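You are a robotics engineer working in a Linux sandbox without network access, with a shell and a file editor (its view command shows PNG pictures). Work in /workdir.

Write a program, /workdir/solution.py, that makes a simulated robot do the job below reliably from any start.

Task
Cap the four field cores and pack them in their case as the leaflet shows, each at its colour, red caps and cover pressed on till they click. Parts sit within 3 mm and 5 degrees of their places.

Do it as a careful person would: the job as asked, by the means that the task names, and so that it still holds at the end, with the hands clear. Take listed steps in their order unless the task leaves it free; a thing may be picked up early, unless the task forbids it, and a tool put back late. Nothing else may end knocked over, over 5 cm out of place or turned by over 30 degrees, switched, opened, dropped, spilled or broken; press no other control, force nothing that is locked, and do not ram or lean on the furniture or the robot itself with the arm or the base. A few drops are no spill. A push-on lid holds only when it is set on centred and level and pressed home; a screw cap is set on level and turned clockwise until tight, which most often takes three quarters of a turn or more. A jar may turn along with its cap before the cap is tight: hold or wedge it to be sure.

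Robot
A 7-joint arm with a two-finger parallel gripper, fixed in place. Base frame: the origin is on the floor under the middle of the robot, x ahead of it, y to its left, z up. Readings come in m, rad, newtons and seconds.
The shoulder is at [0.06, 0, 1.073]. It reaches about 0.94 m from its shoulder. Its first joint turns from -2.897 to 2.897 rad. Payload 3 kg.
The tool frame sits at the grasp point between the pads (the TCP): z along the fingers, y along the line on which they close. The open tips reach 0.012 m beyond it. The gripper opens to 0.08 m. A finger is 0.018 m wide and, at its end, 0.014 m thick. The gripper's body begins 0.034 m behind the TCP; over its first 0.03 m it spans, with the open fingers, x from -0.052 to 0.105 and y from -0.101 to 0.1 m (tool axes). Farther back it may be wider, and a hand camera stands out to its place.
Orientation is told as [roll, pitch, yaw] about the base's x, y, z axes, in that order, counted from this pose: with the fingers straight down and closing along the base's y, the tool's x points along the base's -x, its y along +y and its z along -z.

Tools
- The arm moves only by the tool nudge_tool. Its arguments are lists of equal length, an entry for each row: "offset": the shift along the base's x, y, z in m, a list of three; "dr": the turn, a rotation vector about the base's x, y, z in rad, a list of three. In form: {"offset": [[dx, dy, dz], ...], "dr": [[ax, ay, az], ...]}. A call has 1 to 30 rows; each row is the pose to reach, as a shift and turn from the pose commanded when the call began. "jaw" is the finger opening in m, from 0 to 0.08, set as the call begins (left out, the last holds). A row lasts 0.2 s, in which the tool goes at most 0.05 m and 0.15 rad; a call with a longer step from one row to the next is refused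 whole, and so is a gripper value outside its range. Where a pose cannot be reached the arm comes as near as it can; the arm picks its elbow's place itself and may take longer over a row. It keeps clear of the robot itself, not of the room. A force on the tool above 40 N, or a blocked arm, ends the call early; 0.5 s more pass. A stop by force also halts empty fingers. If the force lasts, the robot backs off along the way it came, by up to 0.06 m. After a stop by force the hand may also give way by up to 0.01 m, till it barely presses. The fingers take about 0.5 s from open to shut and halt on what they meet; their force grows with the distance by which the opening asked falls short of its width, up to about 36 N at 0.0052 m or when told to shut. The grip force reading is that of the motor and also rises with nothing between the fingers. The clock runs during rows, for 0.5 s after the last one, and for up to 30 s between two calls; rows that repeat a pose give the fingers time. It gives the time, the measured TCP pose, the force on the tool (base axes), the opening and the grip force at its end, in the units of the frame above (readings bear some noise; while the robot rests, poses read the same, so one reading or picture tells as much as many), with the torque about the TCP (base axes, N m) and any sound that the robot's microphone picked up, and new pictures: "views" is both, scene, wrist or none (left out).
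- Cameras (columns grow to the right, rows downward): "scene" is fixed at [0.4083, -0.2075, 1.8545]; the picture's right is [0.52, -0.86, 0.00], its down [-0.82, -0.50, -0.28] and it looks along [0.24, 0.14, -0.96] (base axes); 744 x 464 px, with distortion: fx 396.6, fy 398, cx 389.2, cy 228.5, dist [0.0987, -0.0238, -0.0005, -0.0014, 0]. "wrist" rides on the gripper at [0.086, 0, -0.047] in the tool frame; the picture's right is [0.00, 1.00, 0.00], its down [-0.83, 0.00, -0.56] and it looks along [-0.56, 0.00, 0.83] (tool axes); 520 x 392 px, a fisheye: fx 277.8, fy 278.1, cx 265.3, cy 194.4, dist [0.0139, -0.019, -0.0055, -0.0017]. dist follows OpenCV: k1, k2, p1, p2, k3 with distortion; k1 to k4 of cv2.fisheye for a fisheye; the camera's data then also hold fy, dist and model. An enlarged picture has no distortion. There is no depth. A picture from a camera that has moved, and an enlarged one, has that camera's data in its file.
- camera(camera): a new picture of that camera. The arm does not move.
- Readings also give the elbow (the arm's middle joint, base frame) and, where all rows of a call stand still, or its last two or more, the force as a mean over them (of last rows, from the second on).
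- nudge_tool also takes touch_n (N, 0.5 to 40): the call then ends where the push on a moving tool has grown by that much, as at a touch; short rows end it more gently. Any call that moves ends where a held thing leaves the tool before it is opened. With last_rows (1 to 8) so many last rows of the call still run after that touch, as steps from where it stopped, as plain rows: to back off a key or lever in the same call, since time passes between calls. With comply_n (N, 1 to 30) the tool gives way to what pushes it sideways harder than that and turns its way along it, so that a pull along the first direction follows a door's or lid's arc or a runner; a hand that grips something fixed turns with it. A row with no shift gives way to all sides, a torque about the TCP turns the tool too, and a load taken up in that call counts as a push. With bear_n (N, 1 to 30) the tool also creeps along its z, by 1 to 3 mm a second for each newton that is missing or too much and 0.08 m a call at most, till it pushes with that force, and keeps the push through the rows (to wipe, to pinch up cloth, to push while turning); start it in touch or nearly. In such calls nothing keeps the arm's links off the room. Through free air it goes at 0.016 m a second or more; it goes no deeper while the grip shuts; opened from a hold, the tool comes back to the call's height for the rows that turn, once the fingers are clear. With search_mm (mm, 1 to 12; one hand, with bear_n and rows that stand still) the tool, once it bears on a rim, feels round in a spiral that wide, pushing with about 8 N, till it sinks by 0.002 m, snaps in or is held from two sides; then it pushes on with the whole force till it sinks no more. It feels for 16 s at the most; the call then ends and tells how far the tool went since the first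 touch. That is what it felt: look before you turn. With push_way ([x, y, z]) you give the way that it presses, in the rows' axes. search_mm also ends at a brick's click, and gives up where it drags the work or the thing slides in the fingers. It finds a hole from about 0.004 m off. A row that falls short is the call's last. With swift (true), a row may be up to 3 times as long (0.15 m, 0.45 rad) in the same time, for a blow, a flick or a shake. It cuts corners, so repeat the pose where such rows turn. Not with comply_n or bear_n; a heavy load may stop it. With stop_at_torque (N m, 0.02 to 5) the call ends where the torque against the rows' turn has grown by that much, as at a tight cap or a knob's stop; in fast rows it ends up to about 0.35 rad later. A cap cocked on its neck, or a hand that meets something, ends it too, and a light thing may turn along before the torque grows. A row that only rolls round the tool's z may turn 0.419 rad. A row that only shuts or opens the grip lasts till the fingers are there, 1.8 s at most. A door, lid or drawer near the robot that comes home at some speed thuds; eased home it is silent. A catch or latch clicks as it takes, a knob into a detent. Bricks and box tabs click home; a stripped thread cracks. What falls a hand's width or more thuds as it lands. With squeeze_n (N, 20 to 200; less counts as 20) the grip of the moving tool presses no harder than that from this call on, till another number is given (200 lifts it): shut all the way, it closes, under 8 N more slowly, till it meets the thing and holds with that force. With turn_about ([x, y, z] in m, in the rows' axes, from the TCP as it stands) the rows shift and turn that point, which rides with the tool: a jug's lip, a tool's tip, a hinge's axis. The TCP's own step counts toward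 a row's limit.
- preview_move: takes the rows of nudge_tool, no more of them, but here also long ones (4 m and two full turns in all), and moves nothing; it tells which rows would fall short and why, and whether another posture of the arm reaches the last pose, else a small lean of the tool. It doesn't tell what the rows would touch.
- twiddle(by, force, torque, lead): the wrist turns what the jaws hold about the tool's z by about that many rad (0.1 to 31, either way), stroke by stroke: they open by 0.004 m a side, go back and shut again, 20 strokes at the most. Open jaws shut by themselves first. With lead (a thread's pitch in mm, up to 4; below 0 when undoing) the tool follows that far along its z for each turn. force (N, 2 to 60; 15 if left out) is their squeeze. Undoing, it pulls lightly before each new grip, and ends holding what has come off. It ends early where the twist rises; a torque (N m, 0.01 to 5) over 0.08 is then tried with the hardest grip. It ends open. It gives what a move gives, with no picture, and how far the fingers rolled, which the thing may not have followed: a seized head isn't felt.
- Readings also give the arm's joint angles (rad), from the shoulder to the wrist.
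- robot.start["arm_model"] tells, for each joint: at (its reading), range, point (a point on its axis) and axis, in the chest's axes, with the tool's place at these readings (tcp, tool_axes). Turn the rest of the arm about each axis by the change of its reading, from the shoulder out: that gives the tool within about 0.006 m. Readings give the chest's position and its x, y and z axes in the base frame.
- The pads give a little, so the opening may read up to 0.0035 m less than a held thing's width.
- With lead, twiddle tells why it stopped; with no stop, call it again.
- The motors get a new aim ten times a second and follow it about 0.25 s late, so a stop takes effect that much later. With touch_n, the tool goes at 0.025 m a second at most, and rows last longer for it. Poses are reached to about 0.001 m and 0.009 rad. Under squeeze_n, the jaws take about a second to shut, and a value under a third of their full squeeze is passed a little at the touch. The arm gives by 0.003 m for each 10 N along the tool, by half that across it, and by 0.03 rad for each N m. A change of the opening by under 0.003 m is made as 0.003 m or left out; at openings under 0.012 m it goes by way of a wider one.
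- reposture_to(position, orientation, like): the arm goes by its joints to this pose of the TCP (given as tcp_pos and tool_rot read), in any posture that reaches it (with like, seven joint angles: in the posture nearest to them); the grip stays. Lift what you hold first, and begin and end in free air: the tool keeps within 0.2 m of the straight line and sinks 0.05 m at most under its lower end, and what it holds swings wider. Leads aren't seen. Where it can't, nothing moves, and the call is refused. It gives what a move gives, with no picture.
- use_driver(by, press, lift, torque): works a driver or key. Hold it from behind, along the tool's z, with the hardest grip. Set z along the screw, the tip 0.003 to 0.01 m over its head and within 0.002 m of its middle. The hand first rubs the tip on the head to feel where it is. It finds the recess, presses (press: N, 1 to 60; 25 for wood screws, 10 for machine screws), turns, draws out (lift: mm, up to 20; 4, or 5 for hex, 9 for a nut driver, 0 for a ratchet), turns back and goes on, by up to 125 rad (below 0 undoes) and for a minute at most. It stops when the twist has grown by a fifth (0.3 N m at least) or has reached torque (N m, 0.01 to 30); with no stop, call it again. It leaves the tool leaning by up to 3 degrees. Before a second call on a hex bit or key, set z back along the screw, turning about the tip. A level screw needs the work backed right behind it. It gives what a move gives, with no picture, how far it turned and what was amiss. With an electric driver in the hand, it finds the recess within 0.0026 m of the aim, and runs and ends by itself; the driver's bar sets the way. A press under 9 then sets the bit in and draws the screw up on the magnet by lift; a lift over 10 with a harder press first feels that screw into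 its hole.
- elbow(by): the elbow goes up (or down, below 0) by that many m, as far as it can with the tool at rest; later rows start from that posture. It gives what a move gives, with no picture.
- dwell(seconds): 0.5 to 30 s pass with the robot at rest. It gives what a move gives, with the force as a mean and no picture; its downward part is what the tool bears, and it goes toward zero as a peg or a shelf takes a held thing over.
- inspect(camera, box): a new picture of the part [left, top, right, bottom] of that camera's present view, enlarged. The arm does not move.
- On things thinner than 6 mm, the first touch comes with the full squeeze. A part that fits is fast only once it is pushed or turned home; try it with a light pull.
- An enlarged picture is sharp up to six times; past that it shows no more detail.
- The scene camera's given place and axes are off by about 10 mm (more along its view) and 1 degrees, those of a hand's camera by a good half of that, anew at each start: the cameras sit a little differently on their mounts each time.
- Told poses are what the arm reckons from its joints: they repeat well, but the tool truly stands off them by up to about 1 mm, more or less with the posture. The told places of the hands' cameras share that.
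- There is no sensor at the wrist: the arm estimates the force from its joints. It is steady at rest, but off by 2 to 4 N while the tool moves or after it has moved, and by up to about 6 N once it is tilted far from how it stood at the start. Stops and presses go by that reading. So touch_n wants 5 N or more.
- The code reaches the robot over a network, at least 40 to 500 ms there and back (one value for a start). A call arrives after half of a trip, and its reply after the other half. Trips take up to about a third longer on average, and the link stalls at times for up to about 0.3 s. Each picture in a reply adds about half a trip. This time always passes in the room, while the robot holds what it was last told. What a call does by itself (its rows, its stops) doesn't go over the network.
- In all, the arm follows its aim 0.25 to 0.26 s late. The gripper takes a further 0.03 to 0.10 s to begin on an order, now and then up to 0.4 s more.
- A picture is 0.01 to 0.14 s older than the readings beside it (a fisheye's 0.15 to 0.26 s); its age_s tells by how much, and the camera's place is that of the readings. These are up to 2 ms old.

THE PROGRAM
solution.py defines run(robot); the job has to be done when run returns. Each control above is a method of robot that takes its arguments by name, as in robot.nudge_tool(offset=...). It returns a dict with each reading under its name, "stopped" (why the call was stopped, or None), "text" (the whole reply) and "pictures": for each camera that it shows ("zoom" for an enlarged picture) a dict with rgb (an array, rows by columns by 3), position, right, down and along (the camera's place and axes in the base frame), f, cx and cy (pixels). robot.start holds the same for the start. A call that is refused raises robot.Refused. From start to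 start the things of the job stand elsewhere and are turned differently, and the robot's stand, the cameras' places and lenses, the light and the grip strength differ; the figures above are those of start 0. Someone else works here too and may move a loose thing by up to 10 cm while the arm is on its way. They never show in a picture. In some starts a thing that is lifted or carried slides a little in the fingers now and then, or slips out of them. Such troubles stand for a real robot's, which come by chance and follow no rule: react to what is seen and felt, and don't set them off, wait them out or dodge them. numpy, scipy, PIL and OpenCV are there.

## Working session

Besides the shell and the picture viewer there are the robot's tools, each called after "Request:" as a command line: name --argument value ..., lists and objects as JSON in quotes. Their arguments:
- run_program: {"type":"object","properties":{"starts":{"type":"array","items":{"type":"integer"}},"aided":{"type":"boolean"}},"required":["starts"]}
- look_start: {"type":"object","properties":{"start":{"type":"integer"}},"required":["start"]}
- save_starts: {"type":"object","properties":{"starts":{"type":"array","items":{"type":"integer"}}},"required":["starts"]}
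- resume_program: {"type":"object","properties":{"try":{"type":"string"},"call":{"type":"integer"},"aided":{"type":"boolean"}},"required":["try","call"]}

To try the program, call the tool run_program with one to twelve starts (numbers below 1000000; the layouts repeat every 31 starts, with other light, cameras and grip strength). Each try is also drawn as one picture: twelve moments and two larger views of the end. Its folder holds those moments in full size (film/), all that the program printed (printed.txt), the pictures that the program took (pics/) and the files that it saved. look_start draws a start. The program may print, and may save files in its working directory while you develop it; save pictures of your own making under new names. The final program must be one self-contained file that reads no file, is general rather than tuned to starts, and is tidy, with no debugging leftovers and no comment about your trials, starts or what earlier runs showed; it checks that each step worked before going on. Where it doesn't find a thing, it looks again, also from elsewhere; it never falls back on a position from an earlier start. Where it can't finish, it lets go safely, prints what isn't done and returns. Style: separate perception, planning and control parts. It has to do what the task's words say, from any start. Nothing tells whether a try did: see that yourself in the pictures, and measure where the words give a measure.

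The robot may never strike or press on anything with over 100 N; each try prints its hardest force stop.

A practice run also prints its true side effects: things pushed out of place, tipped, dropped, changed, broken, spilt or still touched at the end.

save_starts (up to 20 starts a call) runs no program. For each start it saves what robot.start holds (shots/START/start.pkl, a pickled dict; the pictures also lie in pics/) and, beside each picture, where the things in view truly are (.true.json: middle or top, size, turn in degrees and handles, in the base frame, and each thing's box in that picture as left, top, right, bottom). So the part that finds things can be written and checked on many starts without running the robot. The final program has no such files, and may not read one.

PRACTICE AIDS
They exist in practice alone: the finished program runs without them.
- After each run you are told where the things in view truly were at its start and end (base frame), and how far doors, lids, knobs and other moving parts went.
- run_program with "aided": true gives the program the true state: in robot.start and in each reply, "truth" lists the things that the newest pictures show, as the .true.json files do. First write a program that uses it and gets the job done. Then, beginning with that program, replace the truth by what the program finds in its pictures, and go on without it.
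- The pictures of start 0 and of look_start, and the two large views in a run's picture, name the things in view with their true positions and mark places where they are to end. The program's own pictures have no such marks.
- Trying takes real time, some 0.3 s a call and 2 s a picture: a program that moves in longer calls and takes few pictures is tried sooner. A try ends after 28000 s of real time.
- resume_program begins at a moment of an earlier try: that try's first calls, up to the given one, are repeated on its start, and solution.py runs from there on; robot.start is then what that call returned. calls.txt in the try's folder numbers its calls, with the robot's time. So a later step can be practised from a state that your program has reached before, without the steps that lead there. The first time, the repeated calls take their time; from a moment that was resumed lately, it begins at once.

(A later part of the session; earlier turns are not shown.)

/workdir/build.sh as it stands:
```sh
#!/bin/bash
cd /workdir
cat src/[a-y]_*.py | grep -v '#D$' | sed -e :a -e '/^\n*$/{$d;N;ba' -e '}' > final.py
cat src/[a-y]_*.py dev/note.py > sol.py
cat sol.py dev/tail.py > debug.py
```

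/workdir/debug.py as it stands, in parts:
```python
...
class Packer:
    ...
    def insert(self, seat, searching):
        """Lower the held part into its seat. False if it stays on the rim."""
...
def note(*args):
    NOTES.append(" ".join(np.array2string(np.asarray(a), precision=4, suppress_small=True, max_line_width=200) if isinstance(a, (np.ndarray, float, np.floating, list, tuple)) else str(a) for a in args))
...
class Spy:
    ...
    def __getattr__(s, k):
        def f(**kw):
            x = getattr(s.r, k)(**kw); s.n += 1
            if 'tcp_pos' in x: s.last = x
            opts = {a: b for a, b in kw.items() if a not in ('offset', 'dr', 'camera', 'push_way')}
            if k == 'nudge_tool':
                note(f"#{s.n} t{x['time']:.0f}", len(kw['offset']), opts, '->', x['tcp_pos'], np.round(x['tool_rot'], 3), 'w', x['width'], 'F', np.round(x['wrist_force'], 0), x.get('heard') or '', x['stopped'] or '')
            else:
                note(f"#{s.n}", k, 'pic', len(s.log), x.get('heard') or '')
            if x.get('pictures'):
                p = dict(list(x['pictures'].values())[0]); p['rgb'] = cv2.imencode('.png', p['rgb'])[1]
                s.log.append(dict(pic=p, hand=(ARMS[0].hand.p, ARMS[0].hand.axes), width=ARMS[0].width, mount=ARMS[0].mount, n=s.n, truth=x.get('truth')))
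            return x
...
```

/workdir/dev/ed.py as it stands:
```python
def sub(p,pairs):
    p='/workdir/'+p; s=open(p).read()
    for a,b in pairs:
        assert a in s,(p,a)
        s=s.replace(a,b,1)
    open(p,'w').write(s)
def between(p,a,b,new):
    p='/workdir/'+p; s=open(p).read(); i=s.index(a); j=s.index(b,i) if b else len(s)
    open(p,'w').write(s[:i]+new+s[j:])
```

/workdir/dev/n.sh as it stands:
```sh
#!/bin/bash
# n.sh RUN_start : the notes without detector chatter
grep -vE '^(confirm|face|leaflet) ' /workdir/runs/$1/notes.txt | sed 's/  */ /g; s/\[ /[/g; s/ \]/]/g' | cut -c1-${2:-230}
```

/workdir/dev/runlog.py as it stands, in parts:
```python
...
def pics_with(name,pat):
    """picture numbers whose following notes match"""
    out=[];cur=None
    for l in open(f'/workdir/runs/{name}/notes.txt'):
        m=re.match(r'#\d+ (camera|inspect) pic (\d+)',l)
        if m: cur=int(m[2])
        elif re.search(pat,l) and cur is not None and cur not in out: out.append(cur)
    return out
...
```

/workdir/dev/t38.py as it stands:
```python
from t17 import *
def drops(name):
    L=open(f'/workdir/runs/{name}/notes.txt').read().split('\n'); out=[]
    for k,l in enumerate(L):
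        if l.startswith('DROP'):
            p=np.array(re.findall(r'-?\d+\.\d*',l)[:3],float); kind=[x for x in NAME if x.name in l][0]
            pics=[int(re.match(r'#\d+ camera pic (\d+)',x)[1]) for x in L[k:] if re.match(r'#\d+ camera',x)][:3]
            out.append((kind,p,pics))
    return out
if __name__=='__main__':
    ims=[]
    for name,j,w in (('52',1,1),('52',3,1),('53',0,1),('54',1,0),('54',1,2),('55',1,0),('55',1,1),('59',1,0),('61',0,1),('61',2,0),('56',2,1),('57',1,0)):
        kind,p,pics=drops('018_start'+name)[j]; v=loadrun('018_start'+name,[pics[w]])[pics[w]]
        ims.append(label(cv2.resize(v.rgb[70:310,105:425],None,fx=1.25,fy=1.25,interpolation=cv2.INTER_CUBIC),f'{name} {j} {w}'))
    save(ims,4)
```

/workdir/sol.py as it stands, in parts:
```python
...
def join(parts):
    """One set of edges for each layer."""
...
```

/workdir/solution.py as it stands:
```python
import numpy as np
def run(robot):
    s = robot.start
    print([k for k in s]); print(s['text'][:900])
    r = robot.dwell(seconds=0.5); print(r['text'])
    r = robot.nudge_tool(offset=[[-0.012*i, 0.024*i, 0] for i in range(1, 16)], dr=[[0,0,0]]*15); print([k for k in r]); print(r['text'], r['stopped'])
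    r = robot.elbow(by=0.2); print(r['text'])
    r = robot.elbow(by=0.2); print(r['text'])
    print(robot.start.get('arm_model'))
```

Request:
resume_program --try "019_start64" --call 148

```text
start 64: the program ran to its end; ended at 350 s after 4 calls; force stops 0; side effects: none; picture: runs/020_start64/film.png
truly, at the start (base frame, m): foot cap middle [0.305, 0.44, 0.748], turned 2.0 degrees; field core middle [0.189, 0.431, 0.765], turned -144.0 degrees; foot cap middle [0.262, 0.673, 0.748], turned -168.0 degrees; field core middle [0.466, 0.124, 0.765], turned -175.0 degrees; foot cap middle [0.443, 0.538, 0.748], turned 131.0 degrees; field core middle [0.597, 0.032, 0.765], turned 172.0 degrees; foot cap middle [0.36, 0.609, 0.748], turned -27.0 degrees; field core middle [0.269, 0.331, 0.765], turned -20.0 degrees; top cap middle [0.691, 0.09, 0.746], turned 115.0 degrees; top cap middle [0.74, -0.03, 0.746], turned -64.0 degrees; top cap middle [0.756, 0.203, 0.746], turned 15.0 degrees; top cap middle [0.843, 0.148, 0.746], turned 153.0 degrees; case cover middle [0.608, 0.368, 0.786], turned -45.0 degrees; core case middle [0.508, 0.268, 0.752], turned -45.0 degrees; leaflet middle [0.691, 0.515, 0.873], turned -46.0 degrees
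truly, at the end (base frame, m): foot cap middle [0.593, 0.192, 0.764], turned 36.0 degrees; field core middle [0.189, 0.431, 0.765], turned -144.0 degrees; foot cap middle [0.262, 0.673, 0.748], turned -168.0 degrees; field core middle [0.466, 0.124, 0.765], turned -175.0 degrees; foot cap middle [0.539, 0.246, 0.764], turned 67.0 degrees; foot cap middle [0.36, 0.609, 0.748], turned -27.0 degrees; field core middle [0.269, 0.331, 0.765], turned -20.0 degrees; top cap middle [0.691, 0.09, 0.746], turned 115.0 degrees; top cap middle [0.74, -0.03, 0.746], turned -64.0 degrees; top cap middle [0.756, 0.203, 0.746], turned 15.0 degrees; top cap middle [0.843, 0.148, 0.746], turned 153.0 degrees; case cover middle [0.608, 0.368, 0.786], turned -45.0 degrees; core case middle [0.508, 0.268, 0.752], turned -45.0 degrees; leaflet middle [0.691, 0.515, 0.873], turned -46.0 degrees
 0.0, 1.0]]
['stopped', 'text', 'time', 'tcp_pos', 'tool_rot', 'wrist_force', 'wrist_torque', 'width', 'gripper_force', 'joint angles', 'elbow', 'out of reach, approached as far as the arm can', "joints allow a turn about the tool's z of", 'chest position', 'chest axes', 'pictures']
time: 348.5
tcp_pos: [0.4285, 0.4681, 0.842]
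tool_rot: [0.003, 0.005, 2.304]
wrist_force: [-1.6, 0.6, -0.7]
wrist_torque: [-0.16, -0.26, -0.08]
width: 0.08
gripper_force: 0.1
joint angles: [2.862, -1.623, -1.593, 1.934, -1.627, 1.574, -0.649]
elbow: [0.3861, -0.0078, 1.0551]
out of reach, approached as far as the arm can: row 10 (row 10: joint 1 at its end (1 is at the shoulder); short by 0.021 m and 0.0 rad)
joints allow a turn about the tool's z of: [2.618, -2.967]
chest position: [0.0001, 0.0001, 1.0729]
chest axes: [[1.0, 0.0, 0.0], [0.0, 1.0, 0.0], [0.0, 0.0, 1.0]] None
time: 349.4
tcp_pos: [0.4289, 0.4679, 0.8423]
tool_rot: [0.002, 0.005, 2.305]
wrist_force: [-1.7, 0.5, -0.8]
wrist_torque: [-0.15, -0.25, -0.08]
width: 0.08
gripper_force: 0.1
joint angles: [2.861, -1.621, -1.592, 1.936, -1.628, 1.574, -0.649]
elbow: [0.3861, -0.0078, 1.0551]
out of reach, approached as far as the arm can: row 1
chest position: [0.0001, 0.0001, 1.0729]
chest axes: [[1.0, 0.0, 0.0], [0.0, 1.0, 0.0], [0.0, 0.0, 1.0]]
time: 350.3
tcp_pos: [0.4288, 0.4679, 0.8422]
tool_rot: [0.002, 0.005, 2.305]
wrist_force: [-1.6, 0.5, -0.8]
wrist_torque: [-0.14, -0.26, -0.08]
width: 0.08
gripper_force: 0.0
joint angles: [2.861, -1.621, -1.592, 1.936, -1.628, 1.574, -0.651]
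elbow: [0.3861, -0.0078, 1.0551]
out of reach, approached as far as the arm can: row 1
chest position: [0.0001, 0.0001, 1.0729]
chest axes: [[1.0, 0.0, 0.0], [0.0, 1.0, 0.0], [0.0, 0.0, 1.0]]
{'at': [0.89308, -0.04643, 0.00838, 2.20837, 0.00035, 0.97965, 0.90076], 'range': [[-2.86234, 2.86234], [-1.72788, 1.72788], [-2.86234, 2.86234], [0.10472, 3.03687], [-2.86234, 2.86234], [-0.57596, 3.12414], [-3.64774, 2.07694]], 'point': [[0.06, 0.0, 0.0], [0.06, 0.0, 0.0], [0.0508, -0.0114, 0.3157], [0.1019, 0.0532, 0.3195], [0.3283, 0.3393, 0.1739], [0.3283, 0.3393, 0.1739], [0.383, 0.4083, 0.0669]], 'axis': [[0.0, 0.0, 1.0], [-0.779, 0.627, 0.0], [-0.0291, -0.0361, 0.9989], [-0.7842, 0.6205, -0.0004], [0.5153, 0.651, -0.5574], [-0.7841, 0.6207, 0.0], [0.0, -0.0001, -1.0]], 'slides': [False, False, False, False, False, False, False], 'tcp': [0.383, 0.4082, -0.0331], 'tool_axes': [[-1.0, -0.0004, 0.0], [-0.0004, 1.0, -0.0001], [0.0, -0.0001, -1.0]]}
```

```bash
cd /workdir/dev && cat t44.py t17.py runlog.py; ./n.sh 019_start63 200 | awk '/DROP core/{f=1} f' | grep -E '^(fallen|votes|SETBACK|pickup|label|best park)' | head -40; echo; ./n.sh 019_start67 200 | grep -E '^(fallen|votes|SETBACK|pickup|best park|loose|DROP)' | tail -32 | head -24;  echo; ./n.sh 019_start69 200 | grep -E '^(fallen|votes|SETBACK|pickup|best park|DROP)' | head -20;  echo; ./n.sh 019_start68 200 | grep -E '^(fallen|votes|SETBACK|pickup|best park|DROP)' | tail -24 | head -18
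```

```text
from t39 import *
for name,j,kind,p,V,me,sc in cases([f'018_start{s}' for s in (52,59)]):
    f=find_fallen(V,kind,Pose(p),0.03,sc)
    if f is None: continue
    sc.ground+=[q.pose.p for q in sc.loose]+[sc.case.out([x,-0.11,0]) for x in (-.3,.3)]
    vs=upright_votes(V,kind,f); f=turned_over(f) if sum(vs)<0 else f
    t0=time.time(); print(kind.name,me['tilt'],np.round(vs,1),round(np.degrees(f.tilt)))
    try:
        g=plan_pickup(sc,Part(kind,f)); print(sol.NOTES[-1],'%.1fs'%(time.time()-t0)); held=hand_pose(g.stance).inverse()@f
        s=plan_parking(sc,kind,held,g.stance,g.rest); print(sol.NOTES[-1],'%.1fs'%(time.time()-t0))
        R=plan_route(sc,g.stance,s,kind,held); print(len(R),'%.1fs'%(time.time()-t0))
    except Setback as e: print(e)
held=Pose(0.01*Z,DOWN)
for a,w in (((-0.3,0.1),3),((-0.3,0.1),0),((0.35,0.15),1),((0.3,-0.1),2)):
    t0=time.time()
    R=plan_route(sc,make_stance(sc.case.out([*a,-0.005]),1.0),make_stance(sc.case.out([WELLS[w],0,0.08]),2.3),CAP,held)
    print(np.round([sc.case.into(r[:3]) for r in R],3).tolist(),'%.1fs'%(time.time()-t0))
from runlog import *
NAME={FOOT:'foot cap',CORE:'field core',CAP:'top cap',COVER:'case cover'}
def items(runs,pat='^held'):
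    for name in runs:
        txt=open(f'/workdir/runs/{name}/notes.txt').read().split('\n'); cur=None; want={}; took=None
        for l in txt:
            m=re.match(r'#\d+ (camera|inspect) pic (\d+)',l)
            if m: cur=int(m[2])
            if l.startswith('took'): took=np.array(re.findall(r'-?\d+\.\d*',l)[:3],float); took[1]=0
            if re.match(pat,l):
                for k in NAME:
                    if l.split(' ',1)[1].startswith(k.name): want.setdefault(cur,(k,took))
        log=pickle.load(open(f'/workdir/runs/{name}/log.pkl','rb'))
        for i,v in loadrun(name,want).items(): yield name,i,v,want[i][0],want[i][1],log[i]['truth']
def near(T,what,p): return sorted([t for t in T if t['name']==what],key=lambda t:np.linalg.norm(np.array(t['centre'])-p))[0]
def true_case(T):
    t=near(T,'core case',0); return Pose.level(np.array([*t['centre'][:2],0.764]),np.radians(t['yaw'])).moved(np.array([0,.006,0,0,0,0]))
def true_stacks(T,case):
    return [b for k in (FOOT,CORE,CAP) for t in T if t['name']==NAME[k] for b in bodies_of(k,Pose(np.array(t['centre'])))]
RUNS=[f'014_start{s}' for s in (19,33,34,35,36,37,38,39)]
if __name__=='__main__':
    R={}
    for name,i,v,kind,took,T in items(RUNS):
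        if kind is COVER: continue
        h=near(T,NAME[kind],v.hand.p); hp=np.array(h['centre']); case=true_case(T)
        f=fit_edges([v],case_shape,case,(0.004,0.004,0.001,0,0,0.02),(0.005,0.003,0.002,0.001),true_stacks(T,case))
        w=np.argmin(abs(WELLS-case.into(hp)[0])); wellp=f.pose.out([WELLS[w],0,0])
        H=v.hand.axes@DOWN; H=Pose.level(np.zeros(3),Pose(0,H).yaw).axes
        prior=v.hand@Pose(took,DOWN)
        fit=measure_held(v,kind,prior,v.hand)
        fl=fit_edges([v],close_shape(kind,False),prior,(0.01,0.001,0.01,0,0,0),(0.003,0.002,0.0015,0.001)).pose
        r=dict(prior=(prior.p-hp)@H,fit=(fit.p-hp)@H,flat=(fl.p-hp)@H,tilt=turn_vector(prior.axes.T@fit.axes)*[1,1,0]+[0,0,h['tilt']*1e-3],flat_prior=(fl.p-prior.p)@H)
        if kind in BELOW:
            b=np.array(near(T,NAME[BELOW[kind]],wellp)['centre']); place=Pose(np.array([*wellp[:2],f.pose.p[2]+BELOW[kind].seat+BELOW[kind].half]))
            others=[x for x in true_stacks(T,case) if np.linalg.norm((x.pose.p-place.p)[:2])>0.03]
            m=measure_seated(v,BELOW[kind],place,v.hiders(others,place.p)+bodies_of(kind,fit),level=True)
            r['well']=(place.p-b)@H
            if m: r['below']=(m.p-b)@H; r['below_well']=(m.p-place.p)@H
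        for k,x in r.items(): R.setdefault((kind.name,k),[]).append(x*1000)
    for k,x in R.items(): print(k,len(x),np.round(np.mean(x,0),2),np.round(np.std(x,0),2),np.round(np.abs(x).max(0),1))
from off import *
import sol,re
def loadrun(name,want=None):
    log=pickle.load(open(f'/workdir/runs/{name}/log.pkl','rb')); out={}
    for i,e in enumerate(log):
        if want is not None and i not in want: continue
        e['pic']['rgb']=cv2.imdecode(e['pic']['rgb'],-1); v=View(e['pic'],e['mount']); h=Pose(*e['hand'])
        v.clear=v.without([box(h,np.subtract(low,0.001),np.add(high,0.001)) for low,high in (*finger_boxes(e['width']),HAND_BOXES[0])])
        v.hand=h; v.n=e['n']; v.width=e['width']; out[i]=v
    return out
def pics_with(name,pat):
    """picture numbers whose following notes match"""
    out=[];cur=None
    for l in open(f'/workdir/runs/{name}/notes.txt'):
        m=re.match(r'#\d+ (camera|inspect) pic (\d+)',l)
        if m: cur=int(m[2])
        elif re.search(pat,l) and cur is not None and cur not in out: out.append(cur)
    return out
def label(img,t):
    img=img.copy(); cv2.putText(img,str(t),(4,16),0,0.55,(255,255,0),2); return img
def show(items,cols=3,size=None):
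    ims=[]
    for name,idx in items:
        for i,v in loadrun(name,idx).items():
            im=v.rgb if size is None else cv2.resize(v.rgb,(size,size*v.rgb.shape[0]//v.rgb.shape[1]),interpolation=cv2.INTER_AREA)
            ims.append(label(im,f'{name[-8:]} {i}'))
    save(ims,cols)
if __name__=='__main__':
    a=sys.argv[1:]; show([(n,[int(x) for x in i.split(',')]) for n,i in zip(a[2::2],a[3::2])],int(a[0]),int(a[1]) or None)
SETBACK a core slipped out of the fingers
SETBACK a core is astray
fallen core [0.4155 0.3724 0.7772] [-0.0625 -0.9481 0.3119] 0.2807 748 0.4466
fallen core [0.4175 0.366 0.7754] [-0.1666 0.9195 0.3561] 0.3616 683 0.4446
fallen core [0.4142 0.3733 0.7754] [-0.0027 -0.9365 0.3506] 0.2819 745 0.4393
fallen core [0.42 0.3699 0.7748] [-0.8408 -0.3709 0.3942] 0.4227 750 0.3495
fallen core [0.4136 0.3741 0.7754] [-0.0656 -0.9437 0.3241] 0.2587 750 0.4401
SETBACK no fitting core is to be seen
SETBACK a core is astray
fallen core [0.3563 0.4214 0.7713] [-0.3563 -0.4483 0.8198] 0.3192 755 0.4582
fallen core [0.4165 0.3691 0.7725] [-0.34 0.681 0.6486] 0.2861 664 0.4324
fallen core [0.4183 0.3685 0.7725] [-0.8362 -0.0187 0.5481] 0.2966 681 0.4709
fallen core [0.4181 0.3661 0.7745] [-0.3329 0.7901 0.5147] 0.3972 632 0.377
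fallen core [0.4183 0.3698 0.7735] [-0.8909 0.031 0.4531] 0.3309 686 0.4624
SETBACK no fitting core is to be seen
SETBACK a core is astray
fallen core [0.4164 0.3672 0.7711] [0.1191 0.7868 0.6056] 0.2853 687 0.4416
fallen core [0.414 0.3697 0.7714] [-0.5484 0.4442 0.7084] 0.3173 687 0.4367
fallen core [0.4192 0.3701 0.7728] [-0.7955 -0.3707 0.4794] 0.2782 701 0.4153
fallen core [0.4181 0.3671 0.7744] [-0.625 0.5749 0.528] 0.4469 640 0.3828
fallen core [0.4177 0.3675 0.771] [-0.7817 -0.1908 0.5938] 0.283 696 0.4351
SETBACK no fitting core is to be seen
SETBACK a core is astray
fallen core [0.4135 0.3659 0.7725] [-0.106 0.8192 0.5637] 0.2515 676 0.4451
fallen core [0.4154 0.3695 0.7772] [-0.8348 0.1085 0.5398] 0.3449 693 0.4273
fallen core [0.4167 0.368 0.7744] [-0.3657 0.7532 0.5468] 0.3087 664 0.4548
fallen core [0.4196 0.37 0.7743] [-0.8392 0.198 0.5066] 0.4525 652 0.3672
fallen core [0.4148 0.3661 0.773] [-0.1132 0.8709 0.4782] 0.2927 673 0.4504
SETBACK no fitting core is to be seen
SETBACK a core is astray
fallen core [0.3606 0.4238 0.773] [-0.2487 0.2159 0.9442] 0.3576 590 0.5388
fallen core [0.4175 0.367 0.7723] [-0.8287 -0.1564 0.5373] 0.2965 715 0.4135
fallen core [0.3634 0.4247 0.7791] [-0.2968 0.3206 0.8995] 0.3978 553 0.4894
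fallen core [0.4183 0.3683 0.7744] [-0.8563 -0.1089 0.5049] 0.4251 708 0.3759
fallen core [0.3628 0.4247 0.7787] [-0.147 0.3996 0.9048] 0.3614 606 0.4677
SETBACK no fitting core is to be seen
SETBACK a core is astray

votes [-0.5783 -0.6501]
votes [-0.5783 -0.6501]
pickup core [0.375 0.2836 0.7654 0.3537 -0.4207 0.7975] -0.0163 -0.0042 0.
SETBACK there is no room to pick up a core
SETBACK a core is astray
fallen core [0.3825 0.2916 0.768] [0.7092 0.7046 0.0249] 0.6651 860 0.5116
votes [-0.8377]
votes [-0.8377 -0.6329]
votes [-0.8377 -0.6329]
votes [-0.8377 -0.6329]
votes [-0.8377 -0.6329]
pickup core [0.3735 0.2824 0.7687 0.4405 -0.3363 0.7609] -0.016 -0.0038 0.
SETBACK there is no room to pick up a core
SETBACK a core is astray
fallen core [0.3825 0.2915 0.7683] [0.7072 0.7066 0.0241] 0.6394 843 0.5301
votes [-0.5503]
votes [-0.5503 -0.599]
votes [-0.5503 -0.599]
votes [-0.5503 -0.599]
votes [-0.5503 -0.599]
pickup core [0.3773 0.2862 0.7681 0.4245 -0.4737 0.797] -0.0161 -0.0092 0.
SETBACK there is no room to pick up a core
SETBACK a core is astray
fallen core [0.3819 0.2918 0.7681] [0.7121 0.7014 0.029] 0.7014 854 0.5413

SETBACK a foot cap has to be taken anew
best park [0.4285 0.6715 0.7619 -0.0352 -0.3093 2.708] 0.02
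DROP core [0.5272 0.3716 0.8434]
SETBACK a core slipped out of the fingers
SETBACK a core is astray
fallen core [0.53 0.3721 0.7986] [-0.0048 0.0034 1.] 0.6887 906 0.5801
votes [0.7685 0.7839]
votes [0.7685 0.7839]
votes [0.7685 0.7839]
votes [0.7685 0.7839]
votes [0.7685 0.7839]
pickup core [0.5299 0.3721 0.8116 -0.0034 -0.0048 2.6345] 0.012 -0.012 0.
best park [0.4402 0.2969 0.7786 0.0018 -0.0023 2.636] 0.02
SETBACK a core is astray
fallen core [0.4409 0.2971 0.7658] [0.0065 0.0062 1.] 0.7068 996 0.4523
votes [0.6519 0.833 0.5925]
votes [0.6519 0.833 0.5925]
votes [0.6519 0.833 0.5925]
votes [0.6519 0.833 0.5925]
votes [0.6519 0.833 0.5925]

fallen red cap [0.6236 0.2916 0.7465] [0.0636 -0.0055 0.998] 0.8372 258 0.6807
votes [-0.9941 -1.1812 -0.1997]
votes [-0.9941 -1.1812 -0.1997]
votes [-0.9941 -1.1812 -0.1997]
votes [-0.9941 -1.1812 -0.1997]
votes [-0.9941 -1.1812 -0.1997]
pickup red cap [0.6232 0.2899 0.7571 0.442 -0.2261 0.9794] -0.0037 0.0177 1.6506
SETBACK there is no room to pick up a red cap
SETBACK a red cap is astray
fallen red cap [0.6238 0.2917 0.7465] [0.0369 0.0159 0.9992] 0.8295 258 0.6865
votes [-1.3125 -1.3058 -0.2936]
votes [-1.3125 -1.3058 -0.2936]
votes [-1.3125 -1.3058 -0.2936]
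votes [-1.3125 -1.3058 -0.2936]
votes [-1.3125 -1.3058 -0.2936]
pickup red cap [0.624 0.2943 0.7596 0.5054 0.0875 1.6638] 0.0005 0.0248 1.6506
SETBACK there is no room to set down a red cap
SETBACK there is no room to set down a red cap
```

```bash
cd /workdir && cat src/b_view.py
```

```text
# ======================================================================================
# Perception: pictures, and fitting a shape's edges to them
# ======================================================================================

class View:
    """One picture with its camera. The mount is the error of the camera's told pose."""

    def __init__(self, picture, mount):
        self.rgb = picture["rgb"]
        self.size = np.array(self.rgb.shape[1::-1])
        u, _, vt = np.linalg.svd(np.column_stack([picture[k] for k in ("right", "down", "along")]))
        self.told = Pose(np.array(picture["position"], float), u @ vt)
        self.focal = np.array([picture["f"], picture.get("fy", picture["f"])])
        self.centre = np.array([picture["cx"], picture["cy"]])
        self.model, self.dist = picture.get("model"), picture.get("dist")
        self.smooth = cv2.GaussianBlur(self.rgb.astype(np.float32), (0, 0), 0.8)
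        self.clear = np.zeros(self.rgb.shape[:2], np.uint8)
        self.clear[3:-3, 3:-3] = 1
        if self.model == "fisheye":
            rows, columns = np.indices(self.clear.shape)
            self.clear[np.hypot(columns - self.centre[0], rows - self.centre[1]) > 1.08 * self.focal[0]] = 0
        self.layers = {}
        self.set_mount(mount)

    def set_mount(self, mount):
        self.camera = self.told.moved(mount)

    def project(self, points):
        q = self.camera.into(points)
        if self.model == "fisheye":
            r = np.hypot(q[..., 0], q[..., 1]) + 1e-12
            angle = np.minimum(np.arctan2(r, q[..., 2]), 1.3)
            bent = angle * np.polyval([*self.dist[3::-1], 1], angle ** 2)
            xy = q[..., :2] * (bent / r)[..., None]
        else:
            xy = np.clip(q[..., :2] / np.maximum(q[..., 2:], 1e-4), -2, 2)
            if self.model:
                k1, k2, _, _, k3 = self.dist
                xy = xy * np.polyval([k3, k2, k1, 1], np.minimum((xy ** 2).sum(-1), 2))[..., None]
        return xy * self.focal + self.centre

    def layer(self, name):
        """The picture in one of the terms in which edges are looked for; all stay above zero."""
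        if name not in self.layers:
            red, green, blue = np.moveaxis(self.smooth, 2, 0)
            self.layers[name] = {"light": lambda: (red + green + blue) / 3 + 25,
                                 "blue": lambda: blue + 25,
                                 "unred": lambda: 200 * (green + 6) / (red + green + 12),
                                 "colour": lambda: self.smooth + 25}[name]()
        return self.layers[name]

    @staticmethod
    def read(image, pixels, how=cv2.INTER_LINEAR):
        flat = pixels.reshape(-1, 2).astype(np.float32)
        maps = np.pad(flat, ((0, 1024 - len(flat) % 1024), (0, 0))).reshape(-1, 1024, 2)
        values = cv2.remap(image, maps, None, how).reshape(-1, *image.shape[2:])[:len(flat)]
        return values.reshape(pixels.shape[:-1] + image.shape[2:])

    def shows(self, pixels, mask=None):
        return self.read(self.clear if mask is None else mask, pixels, cv2.INTER_NEAREST) > 0

    def without(self, bodies):
        """The mask of clear pixels, less those that the bodies cover."""
        mask = self.clear.copy()
        for body in bodies:
            points = body.skin()
            ahead = points[self.camera.into(points)[:, 2] > 0.005]
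            if len(ahead) > 2:
                hull = cv2.convexHull(np.round(self.project(ahead)).astype(np.int32))
                cv2.fillConvexPoly(mask, hull, 0)
                cv2.polylines(mask, [hull], True, 0, 7)
        return mask

    def hiders(self, bodies, point):
        return [body for body in bodies if body.may_hide(point, self.camera.p)]

    def pixel_size(self, point):
        return np.linalg.norm(point - self.camera.p, axis=-1) / self.focal[0]


@dataclass
class Edges:
    """Points on a shape's edges in its own frame. The layer grows along `outward`; on the
    layer "colour" it may change either way."""
    layer: str
    points: np.ndarray
    along: np.ndarray
    outward: np.ndarray
    valid: np.ndarray


def join(parts):
    """One set of edges for each layer."""
    joined = []
    for layer in dict.fromkeys(e.layer for e in parts):
        same = [e for e in parts if e.layer == layer]
        joined.append(Edges(layer, *[np.concatenate([getattr(e, k) for e in same], -2)
                                     for k in ("points", "along", "outward")],
                            np.concatenate([e.valid for e in same], -1)))
    return joined


def edges(layer, eye, points, along, outward, valid=True):
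    """Edges with all arrays brought to one shape, for one eye or a stack of eyes."""
    arrays = np.broadcast_arrays(points, along, outward, eye[..., None, :])[:3]
    return Edges(layer, *arrays, np.broadcast_to(valid, arrays[0].shape[:-1]))


def stretch(a, b, count):
    """Points evenly between two ends, and their direction."""
    a, b = np.asarray(a, float), np.asarray(b, float)
    return a + (np.arange(count)[:, None] + 1) / (count + 1) * (b - a), unit(b - a)


def rectangle(xs, ys, z, counts):
    """The sides of a level rectangle: points, direction, outward."""
    for y, outward in zip(ys, (-Y, Y)):
        yield *stretch((xs[0], y, z), (xs[1], y, z), counts[0]), outward
    for x, outward in zip(xs, (-X, X)):
        yield *stretch((x, ys[0], z), (x, ys[1], z), counts[1]), outward


def case_shape(eye):
    parts = [edges("light", eye, p, t, -n) for p, t, n in
             rectangle((-DECK_HALF[0], DECK_HALF[0]), (-DECK_HALF[1], DECK_HALF[1]), 0, (48, 16))]
    ring = circle(40)
    for x in WELLS:
        facing = (ring * unit((eye[..., None, :] - x * X - WELL_MOUTH * ring) * (X + Y))).sum(-1)
        along = np.cross(Z, ring)
        parts.append(edges("light", eye, x * X + WELL_MOUTH * ring, along, ring, facing > 0.3))
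        parts.append(edges("light", eye, x * X + WELL_BORE * ring - WELL_CHAMFER * Z, along, ring,
                           facing < -0.3))
        for p, t, n in rectangle((x - TAG_HALF, x + TAG_HALF), TAG_Y, BASE_TOP, (8, 4)):
            over_deck = p[:, 1] - BASE_TOP * (eye[..., 1:2] - p[:, 1]) / (eye[..., 2:] - BASE_TOP)
            parts.append(edges("light", eye, p, t, -n, over_deck < -DECK_HALF[1] - 0.002))
    return join(parts)


def outline(kind, eye):
    """The outline of a round part as an eye sees it: its upper end first."""
    layer = {FOOT: "light", CAP: "unred", CORE: "colour"}[kind]
    steps = np.linspace(-1, 1, 42)[1:-1]
    heights, _ = stretch(-kind.half * Z, kind.half * Z, int(kind.half / 0.002))
    bearing = np.arctan2(eye[..., 1:2], eye[..., :1])
    graze = np.arccos(np.minimum(kind.radius / (np.hypot(eye[..., :1], eye[..., 1:2]) + 1e-9), 1))
    parts = []
    for end, radius in ((1, kind.radius), (-1, kind.radius - kind.bevel)):
        face_seen = end * eye[..., 2:] > kind.half
        ring = heading(np.where(face_seen, bearing + np.pi + steps * (np.pi - graze),
                                bearing + steps * graze))
        outward = np.where(face_seen[..., None], ring, unit(ring + end * Z))
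        parts.append(edges(layer, eye, radius * ring + end * kind.half * Z,
                           np.cross(Z, ring), outward, face_seen | (graze > 0.5)))
        side = heading(bearing + end * graze)
        parts.append(edges(layer, eye, kind.radius * side + heights, Z, side, graze > 0.5))
    return parts


def core_shape(eye):
    """An upright core: its outline, with the rim round its soil for the upper end."""
    return join([*soil_shape(eye), *outline(CORE, eye)[1:]])


def soil_shape(eye):
    """The rim round a core's soil."""
    ring = circle(100)
    return [edges("blue", eye, CORE_BORE * ring + CORE.half * Z, np.cross(Z, ring), ring,
                  eye[..., 2:] > CORE.half + 0.1 * np.hypot(eye[..., :1], eye[..., 1:2]))]


def band_shape(eye):
    """The upper edge of a core's band, which the shadow of a held cap does not shift."""
    ring = circle(160)
    facing = (ring * unit((eye[..., None, :] - CORE.radius * ring) * (X + Y))).sum(-1)
    return [edges("colour", eye, CORE.radius * ring + BAND_TOP * Z, np.cross(Z, ring), Z, facing > 0.15)]


def rim_shape(eye):
    """The rim of a foot cap, which shows also against a dark well: the inner edge of its near
    half and the outer edge of its far half."""
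    ring = circle(120)
    near = (ring * (eye[..., None, :] - FOOT.radius * ring)).sum(-1) > 0
    radius = np.where(near, FOOT_BORE, FOOT.radius)[..., None]
    return [edges("light", eye, radius * ring + FOOT_RIM * Z, np.cross(Z, ring), ring)]


def crosses_box(points, eye, centre, half):
    """Whether the lines through an eye and points pass through a box."""
    ray = eye - points
    ray = np.where(abs(ray) < 1e-9, 1e-9, ray)
    a, b = (centre - half - points) / ray, (centre + half - points) / ray
    return np.minimum(a, b).max(-1) < np.maximum(a, b).min(-1)


def handle_shape(eye):
    """The outline of the cover's handle: a bar on two legs, all with rounded edges."""
    leg_z = -BAR_HALF[2] - LEG_HALF[2]
    boxes = [(np.zeros(3), np.array(BAR_HALF))]
    boxes += [(np.array([x, 0, leg_z]), np.array(LEG_HALF)) for x in (-LEG_X, LEG_X)]
    parts, eyes = [], eye[..., None, :]
    for centre, half in boxes:
        inner = half - HANDLE_BEVEL
        for k, s1, s2 in itertools.product(range(3), (-1, 1), (-1, 1)):
            along, n1, n2 = np.eye(3)[k], s1 * np.eye(3)[k - 1], s2 * np.eye(3)[k - 2]
            middle = centre + (n1 + n2) * inner
            points, _ = stretch(middle - along * inner, middle + along * inner,
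                                30 if inner[k] > 0.02 else 5)
            outward = unit(np.cross(along, eyes - points))
            outward = outward * np.sign(outward @ (n1 + n2))[..., None]
            valid = (outward @ n1 > -0.02) & (outward @ n2 > -0.02)
            points = points + HANDLE_BEVEL * outward
            for other, other_half in boxes:
                if other is not centre:
                    valid = valid & ~crosses_box(points + 0.001 * outward, eyes, other, other_half)
            parts.append(edges("light", eye, points, along, outward, valid))
    return join(parts)


def leaflet_shape(eye):
    """The lower edge of the leaflet and the lower part of its sides."""
    side, up = LEAFLET_HALF_WIDTH * X, 0.6 * LEAFLET_TOP
    return join([edges("blue", eye, *stretch(s * side, s * side + up, 20), -s * X) for s in (-1, 1)]
                + [edges("blue", eye, *stretch(-side, side, 30), unit(up))])


def shape_of(kind):
    return {COVER: handle_shape, CORE: core_shape}.get(kind, lambda eye: join(outline(kind, eye)))


def close_shape(kind):
    """The edges by which a part is measured from close by."""
    return rim_shape if kind is FOOT else shape_of(kind)


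def edge_normals(view, points, along, outward):
    """Where edge points lie in a picture, and the outward direction there."""
    pixels = view.project(points)
    normals = unit(view.project(points + 1e-4 * along) - pixels)[..., ::-1] * (1, -1)
    side = ((view.project(points + 1e-4 * outward) - pixels) * normals).sum(-1, keepdims=True)
    return pixels, normals * np.sign(side)


def contrast(views, shape, poses, gap, thin=1, full=0.4):
    """For each of a stack of poses, how clearly the pictures show the shape's edges, to within
    a gap: 0 for not at all, 1 for all over."""
    total, count = np.zeros(len(poses.p)), np.zeros(len(poses.p))
    for view, start in itertools.product(views, range(0, len(poses.p), 1000)):
        some = slice(start, start + 1000)
        batch = poses[some]
        eye = ((view.camera.p - batch.p)[:, None] @ batch.axes)[:, 0]
        for e in shape(eye):
            used = np.flatnonzero(e.valid.any(0))[::thin]
            if not len(used):
                continue
            points, across = e.points[:, used], gap * e.outward[:, used]
            inner, outer = (view.project(batch.out(points + s * across)) for s in (-1, 1))
            inside, outside = (view.read(view.layer(e.layer), x) for x in (inner, outer))
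            step = 2 * (outside - inside) / (outside + inside + 1)
            if e.layer == "colour":
                step = abs(step).max(-1)
            seen = e.valid[:, used] & view.shows(inner) & view.shows(outer)
            total[some] += (np.clip(step / full, -1, 1) * seen).sum(1)
            count[some] += seen.sum(1)
    return total / np.maximum(count, max(0.6 * count.max(), 1))


def find_edges(view, shape, pose, reach, mask):
    """Search across each edge point for the edge in the picture. Gives the points, their pull
    (pixels for each metre of shift), the edge's offset in pixels and whether there was one."""
    found = []
    span = max(2.0, reach / view.pixel_size(pose.p))
    offsets = spread(span + 1, 0.5)
    for e in shape(pose.into(view.camera.p)):
        points = pose.out(e.points[e.valid])
        pixels, normals = edge_normals(view, points, e.along[e.valid] @ pose.axes.T,
                                       e.outward[e.valid] @ pose.axes.T)
        seen = view.shows(pixels + 2 * normals, mask) & view.shows(pixels - 2 * normals, mask)
        if not seen.any():
            continue
        points, pixels, normals = points[seen], pixels[seen], normals[seen]
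        line = pixels[:, None] + offsets[:, None] * normals[:, None]
        profile = view.read(view.layer(e.layer), line)
        slope = (profile[:, 2:] - profile[:, :-2]) / (profile.mean(1, keepdims=True) + 1)
        if e.layer == "colour":
            slope = np.linalg.norm(slope, axis=-1) / 2
        slope = slope * view.shows(line[:, 1:-1], mask)
        a, b, c = slope[:, :-2], slope[:, 1:-1], slope[:, 2:]
        merit = b * ((b >= a) & (b >= c)) * np.exp(-0.5 * (offsets[2:-2] / span) ** 2)
        k, i = merit.argmax(1), np.arange(len(points))
        a, b, c = a[i, k], b[i, k], c[i, k]
        offset = offsets[2:-2][k] + 0.25 * (a - c) / np.minimum(a - 2 * b + c, -1e-6)
        pull = np.stack([((view.project(points + 1e-5 * d) - pixels) * normals).sum(1) / 1e-5
                         for d in np.eye(3)], 1)
        found.append((points, pull, offset, (merit[i, k] > 0) & (b > 0.02)))
    return [np.concatenate(x) for x in zip(*found)] if found else None


@dataclass
class Fit:
    pose: Pose
    support: float      # share of the edge points in view that lie on an edge
    count: int          # edge points in view
    mount: np.ndarray


def fit_edges(views, shape, pose, leeway, reaches, hidden=(), mount=None, slop=0.0005):
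    """Move a shape till its edges lie on those in the pictures. The leeway tells how far each
    of its six freedoms may be off the first pose; a reach is how far a round searches; within
    the slop a point counts as lying on an edge. Blur may swell the shape. With a mount, the
    camera's mount is fitted too."""
    prior = pose
    masks = [view.without(hidden) for view in views]
    stiffness = 1 / (np.array([*leeway, 0.3, *[0.01] * 3, *[0.02] * 3]) + 1e-7) ** 2
    n = 7 if mount is None else 13
    support, count = 0.0, 0
    for reach in reaches:
        rows, offsets, near, count = [], [], [], 0
        for view, mask in zip(views, masks):
            found = find_edges(view, shape, pose, reach, mask)
            if found is None:
                continue
            count += len(found[0])
            points, pull, offset = (x[found[3]] for x in found[:3])
            camera = view.camera
            rows.append(np.hstack([
                pull @ pose.axes, np.cross(points - pose.p, pull) @ pose.axes, np.ones((len(pull), 1)),
                -pull @ camera.axes, -np.cross(points - camera.p, pull) @ camera.axes]))
            offsets.append(offset)
            near.append(np.full(len(offset), max(0.8, slop / view.pixel_size(pose.p))))
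        if sum(map(len, offsets)) < 12:
            return Fit(pose, 0.0, count, mount)
        rows, offsets = np.vstack(rows)[:, :n], np.concatenate(offsets)
        off = prior.inverse() @ pose
        off = np.concatenate([off.p, turn_vector(off.axes), [0], np.zeros(6) if mount is None else mount])
        step = np.zeros(n)
        for _ in range(10):
            miss = offsets - rows @ step
            weight = 1 / (1 + (miss / max(0.6, 2 * np.median(abs(miss)))) ** 2) ** 2
            step = np.linalg.solve(rows.T @ (rows * weight[:, None]) + np.diag(stiffness[:n]),
                                   rows.T @ (weight * offsets) - (stiffness * off)[:n])
        support = (abs(offsets - rows @ step) < np.concatenate(near)).sum() / count
        pose = pose.moved(step[:6])
        if mount is not None:
            mount = mount + step[7:]
            for view in views:
                view.set_mount(mount)
    return Fit(pose, support, count, mount)


def fit_near(view, shape, pose, limits, step, leeway, hidden=()):
    """Find a shape within limits (along its own x, y, z) of a pose."""
    poses = pose.moved(grid(*[spread(limit, step) for limit in limits], [0], [0], [0]))
    first = poses[contrast([view], shape, poses, 0.7 * step, thin=2).argmax()]
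    return fit_edges([view], shape, first, leeway, np.geomspace(1.5 * step, 0.0015, 5), hidden)


def share_in_view(view, shape, pose, hidden):
    """The share of a shape's outline that a picture could show."""
    points = np.concatenate([e.points[e.valid] for e in shape(pose.into(view.camera.p))])
    return view.shows(view.project(pose.out(points)), view.without(hidden)).mean()
```

```bash
cd /workdir/dev && cat t39.py off.py note.py; ./n.sh 019_start69 200 | grep -E '^(fallen|votes|SETBACK|pickup|best park|DROP)' | tail -12; ./n.sh 019_start67 200 | grep -E '^(fallen|SETBACK|best park|loose|DROP|grasp)' | head -30; python3 runlog.py 3 420 019_start67 $(python3 -c "
from runlog import *
print(','.join(map(str,pics_with('019_start67','^fallen core')[:1]+pics_with('019_start67','^votes')[1:3])))") 019_start69 $(python3 -c "
from runlog import *
print(','.join(map(str,pics_with('019_start69','^fallen core')[-2:])))") 019_start68 $(python3 -c "
from runlog import *
print(','.join(map(str,pics_with('019_start68','^fallen red')[-1:])))")
```

```text
from t38 import *
def cases(names):
  for name in names:
    log=pickle.load(open(f'/workdir/runs/{name}/log.pkl','rb')); prev=[]
    for j,(kind,p,pics) in enumerate(drops(name)):
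        V=list(loadrun(name,pics).values()); T=[]
        for i in pics:
            T+=[t for t in log[i]['truth'] if not any(t['name']==u['name'] and np.linalg.norm(np.subtract(t['centre'],u['centre']))<0.008 for u in T)]
        before=[t for e in log[:pics[0]] for t in e['truth'] if t['name']==NAME[kind]]
        new=[t for t in T if t['name']==NAME[kind] and min(np.linalg.norm(np.subtract(t['centre'],u['centre'])) for u in before)>0.012]
        if not new: continue
        me=near(new,NAME[kind],p); sc=Scene(true_case(T),0,0)
        for t in T:
            for k in NAME:
                if t['name']==NAME[k] and t is not me:
                    c=np.array(t['centre'])+(k is COVER)*0.04*Z
                    sc.loose.append(Part(k,Pose.level(c,np.radians(t['yaw']))))
        for v in V: v.clear=v.without([b for q in sc.of_kind(kind) for b in q.bodies()])
        yield name,j,kind,p,V,me,sc
if __name__=='__main__':
  for name,j,kind,p,V,me,sc in cases([f'018_start{s}' for s in sys.argv[1:]]):
    t0=time.time(); sol.NOTES.clear(); f=find_fallen(V,kind,Pose(p),0.05,sc)
    print(name[-2:],j,kind.name,'dist %.0f'%(1000*np.linalg.norm((np.array(me['centre'])-p)[:2])),'tilt',me['tilt'],f and (np.round(1000*(f.p-me['centre']),1),round(np.degrees(f.tilt))),sol.NOTES[-1].split(']')[-1],'%.0fs'%(time.time()-t0))
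import sys; sys.path.insert(0,'/workdir')
from sol import *
import pickle,json,time,glob
np.set_printoptions(precision=4,suppress=True,linewidth=170)
STARTS=[0,1,3,6,8,11,18,23,26,30]
def truth(s):
    out=[]
    for c in ('scene','wrist'):
        for x in json.load(open(f'/workdir/shots/{s}/pics/000_{c}.true.json'))['things']:
            if not any(x['name']==y['name'] and np.allclose(x['centre'],y['centre']) for y in out): out.append(x)
    return out
def mkview(e,mount=np.zeros(6)):
    v=View(e['pic'],mount); h=Pose(*e['hand'])
    v.clear=v.without([box(h,np.subtract(low,0.002),np.add(high,0.002)) for low,high in finger_boxes(e['width'])])
    v.hand=h
    return v
def load(s,run='010'):
    log=pickle.load(open(f'/workdir/runs/{run}_start{s}/log.pkl','rb'))
    return [mkview(e) for e in log]
def draw(v,shape,pose,img=None,col=(0,255,0),k=2):
    img=cv2.resize(v.rgb,None,fx=k,fy=k,interpolation=cv2.INTER_CUBIC) if img is None else img
    for e in shape(pose.into(v.camera.p)):
        for p in v.project(pose.out(e.points[e.valid])):
            cv2.circle(img,tuple(int(round(x)) for x in (p+.5)*k-.5),0,col,-1)
    return img
def save(ims,cols=3,name='/tmp/m.png'):
    h=max(i.shape[0] for i in ims); w=max(i.shape[1] for i in ims); r=-(-len(ims)//cols)
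    W=np.zeros((h*r,w*cols,3),np.uint8)
    for k,i in enumerate(ims): W[k//cols*h:k//cols*h+i.shape[0],k%cols*w:k%cols*w+i.shape[1]]=i
    cv2.imwrite(name,W[...,::-1])
NOTES = []
def note(*args):
    NOTES.append(" ".join(np.array2string(np.asarray(a), precision=4, suppress_small=True, max_line_width=200) if isinstance(a, (np.ndarray, float, np.floating, list, tuple)) else str(a) for a in args))
pickup core [0.325 0.5974 0.7651 -0.6517 -0.7305 2.3106] -0.0258 -0.0049 0.
SETBACK there is no room to pick up a core
SETBACK a core is astray
fallen core [0.3369 0.5849 0.7671] [-0.7091 0.7048 -0.0212] 0.6692 910 0.548
votes [0.6921 0.7315]
votes [0.6921 0.7315]
votes [0.6921 0.7315]
votes [0.6921 0.7315]
votes [0.6921 0.7315]
pickup core [0.3279 0.5918 0.7731 -0.5893 -0.8053 2.2453] -0.0162 0.0002 0.
SETBACK there is no room to pick up a core
SETBACK a core is astray
grasp foot cap [0.2022 0.5781 0.7599 -0. -0. 2.0071] 0.02 False
grasp foot cap [0.2022 0.5781 0.7599 -0. -0. 2.0071] 0.02 True
grasp foot cap [0.202 0.578 0.7599 -0. -0. 2.0071] 0.02 True
loose foot cap [-0.0007 0.0003 0.] 0.9886 88
DROP foot cap [0.4703 0.3583 0.826]
SETBACK a foot cap slipped out of the fingers
SETBACK a foot cap is astray
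fallen foot cap [0.4726 0.3593 0.7737] [0.0089 0.0049 0.9999] 0.7311 264 0.6215
best park [0.3529 0.3142 0.7604 -0.0025 -0.0023 3.1796] 0.0192
SETBACK a foot cap is astray
fallen foot cap [0.3522 0.3146 0.7495] [0.001 0.0005 1.] 0.9848 264 0.9321
grasp foot cap [0.3522 0.3146 0.7599 -0. -0. 3.0986] 0.02 False
grasp foot cap [0.3522 0.3146 0.7599 -0. -0. 3.0986] 0.02 True
grasp foot cap [0.3525 0.3146 0.7599 -0. -0. 3.1416] 0.02 True
loose foot cap [-0.0008 -0.0002 0.] 1. 88
grasp foot cap [0.1719 0.6775 0.7599 -0. -0. 2.3562] 0.02 False
grasp foot cap [0.1719 0.6775 0.7599 -0. -0. 2.3562] 0.02 True
SETBACK a foot cap is not where it was
grasp foot cap [0.1255 0.6354 0.7599 -0. -0. 2.2689] 0.02 False
grasp foot cap [0.1255 0.6354 0.7599 -0. -0. 2.2689] 0.02 True
grasp foot cap [0.1256 0.6358 0.7599 -0. -0. 2.2689] 0.02 True
loose foot cap [-0.0001 -0. 0.] 1. 88
grasp foot cap [0.0762 0.7625 0.7599 -0. -0. 2.0944] 0.02 False
grasp foot cap [0.0762 0.7625 0.7599 -0. -0. 2.0944] 0.02 True
grasp foot cap [0.0757 0.7632 0.7599 -0. -0. 2.0944] 0.02 True
loose foot cap [-0.0002 0. 0.] 1. 88
grasp foot cap [0.3211 0.7778 0.7591 0.1464 -0.0482 4.6251] 0.0015 False
grasp foot cap [0.3232 0.7816 0.7576 0.1932 -0.0518 1.309] 0.02 False
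grasp cover [0.454 0.6055 0.8254 -0. -0. 2.4492] 0.02 False
grasp cover [0.4542 0.6053 0.8254 -0. -0. 2.4462] 0.02 False
```

View /tmp/m.png

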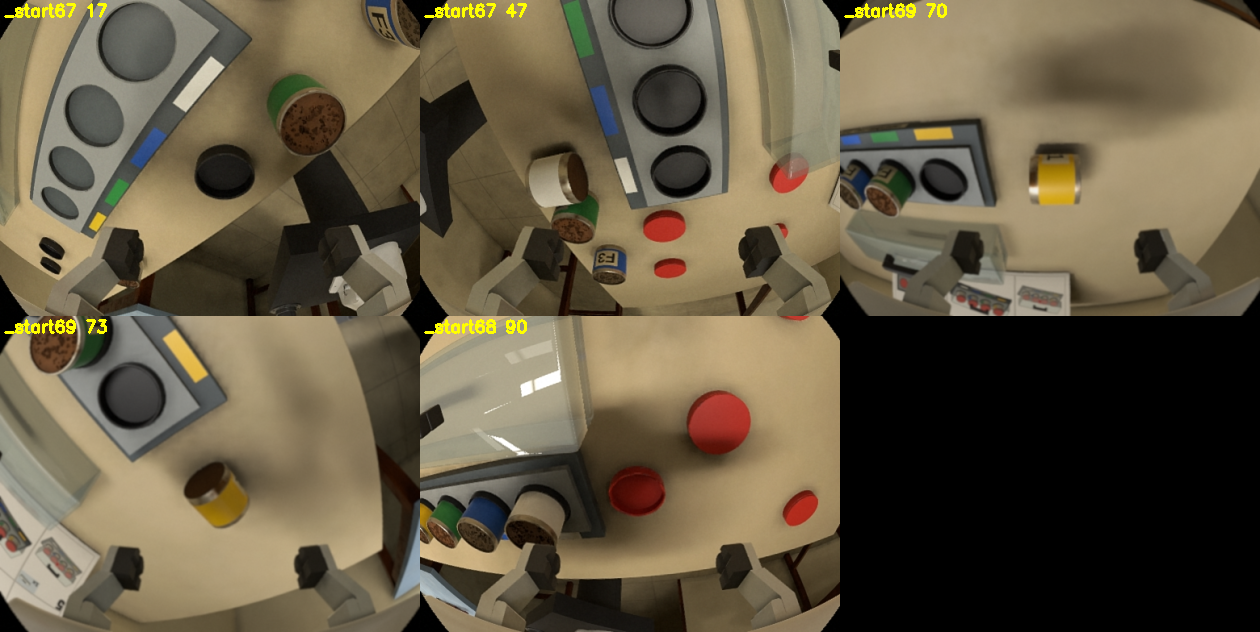

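```bash
cd /workdir && python3 - <<'E'
import sys; sys.path.insert(0,'dev')
from ed import *
sub('dev/tail.py',[("""x.get('heard') or '', x['stopped'] or '')""","""'q', np.round(x['joint angles'], 2), x.get('heard') or '', x['stopped'] or '', x.get('out of reach, approached as far as the arm can') or '')"""),
("""            else:
                note(f"#{s.n}", k,""","""            elif k in ('elbow', 'reposture_to'):
                note(f"#{s.n}", k, '->', x['tcp_pos'], np.round(x['tool_rot'], 3), 'q', np.round(x['joint angles'], 2), x['stopped'] or '')
            else:
                note(f"#{s.n}", k,""")])
E
./build.sh; cat debug.py dev/tail_drop.py > solution.py
```

```text
(no output)
```

Request:
run_program --starts '[64]' --aided true

```text
start 64: the program ran to its end; ended at 360 s after 156 calls; force stops 0; side effects: none; picture: runs/021_start64/film.png
truly, at the start (base frame, m): foot cap middle [0.305, 0.44, 0.748], turned 2.0 degrees; field core middle [0.189, 0.431, 0.765], turned -144.0 degrees; foot cap middle [0.262, 0.673, 0.748], turned -168.0 degrees; field core middle [0.466, 0.124, 0.765], turned -175.0 degrees; foot cap middle [0.443, 0.538, 0.748], turned 131.0 degrees; field core middle [0.597, 0.032, 0.765], turned 172.0 degrees; foot cap middle [0.36, 0.609, 0.748], turned -27.0 degrees; field core middle [0.269, 0.331, 0.765], turned -20.0 degrees; top cap middle [0.691, 0.09, 0.746], turned 115.0 degrees; top cap middle [0.74, -0.03, 0.746], turned -64.0 degrees; top cap middle [0.756, 0.203, 0.746], turned 15.0 degrees; top cap middle [0.843, 0.148, 0.746], turned 153.0 degrees; case cover middle [0.608, 0.368, 0.786], turned -45.0 degrees; core case middle [0.508, 0.268, 0.752], turned -45.0 degrees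; leaflet middle [0.691, 0.515, 0.873], turned -46.0 degrees
truly, at the end (base frame, m): field core middle [0.189, 0.431, 0.765], turned -144.0 degrees; foot cap middle [0.262, 0.673, 0.748], turned -168.0 degrees; field core middle [0.466, 0.124, 0.765], turned -175.0 degrees; foot cap middle [0.539, 0.246, 0.764], turned 81.0 degrees; field core middle [0.597, 0.032, 0.765], turned 172.0 degrees; foot cap middle [0.36, 0.609, 0.748], turned -27.0 degrees; field core middle [0.269, 0.331, 0.765], turned -20.0 degrees; top cap middle [0.74, -0.03, 0.746], turned -64.0 degrees; top cap middle [0.756, 0.203, 0.746], turned 15.0 degrees; top cap middle [0.843, 0.148, 0.746], turned 153.0 degrees; case cover middle [0.608, 0.368, 0.786], turned -45.0 degrees; leaflet middle [0.691, 0.515, 0.873], turned -46.0 degrees; core case middle [0.508, 0.268, 0.752], turned -45.0 degrees
Trying again: a foot cap slipped out of the fingers.
   foot cap [ 86 -28  61] -> ([91, -25, 8], 0) held
   foot cap  -> ([-25, -121, -16], 0) 
Trying again: a foot cap slipped out of the fingers.
   foot cap [ 29 -18  60] -> ([30, -18, 8], 0) held
   foot cap  -> ([-13, -123, -16], 0) 
Stopped: row 1 steps farther than a row can; nothing moved. Not done: foot cap 2, foot cap 1, core 4, core 3, core 2, core 1, label check, red cap 4, red cap 3, red cap 2, red cap 1, last label check, case check, cover.
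```

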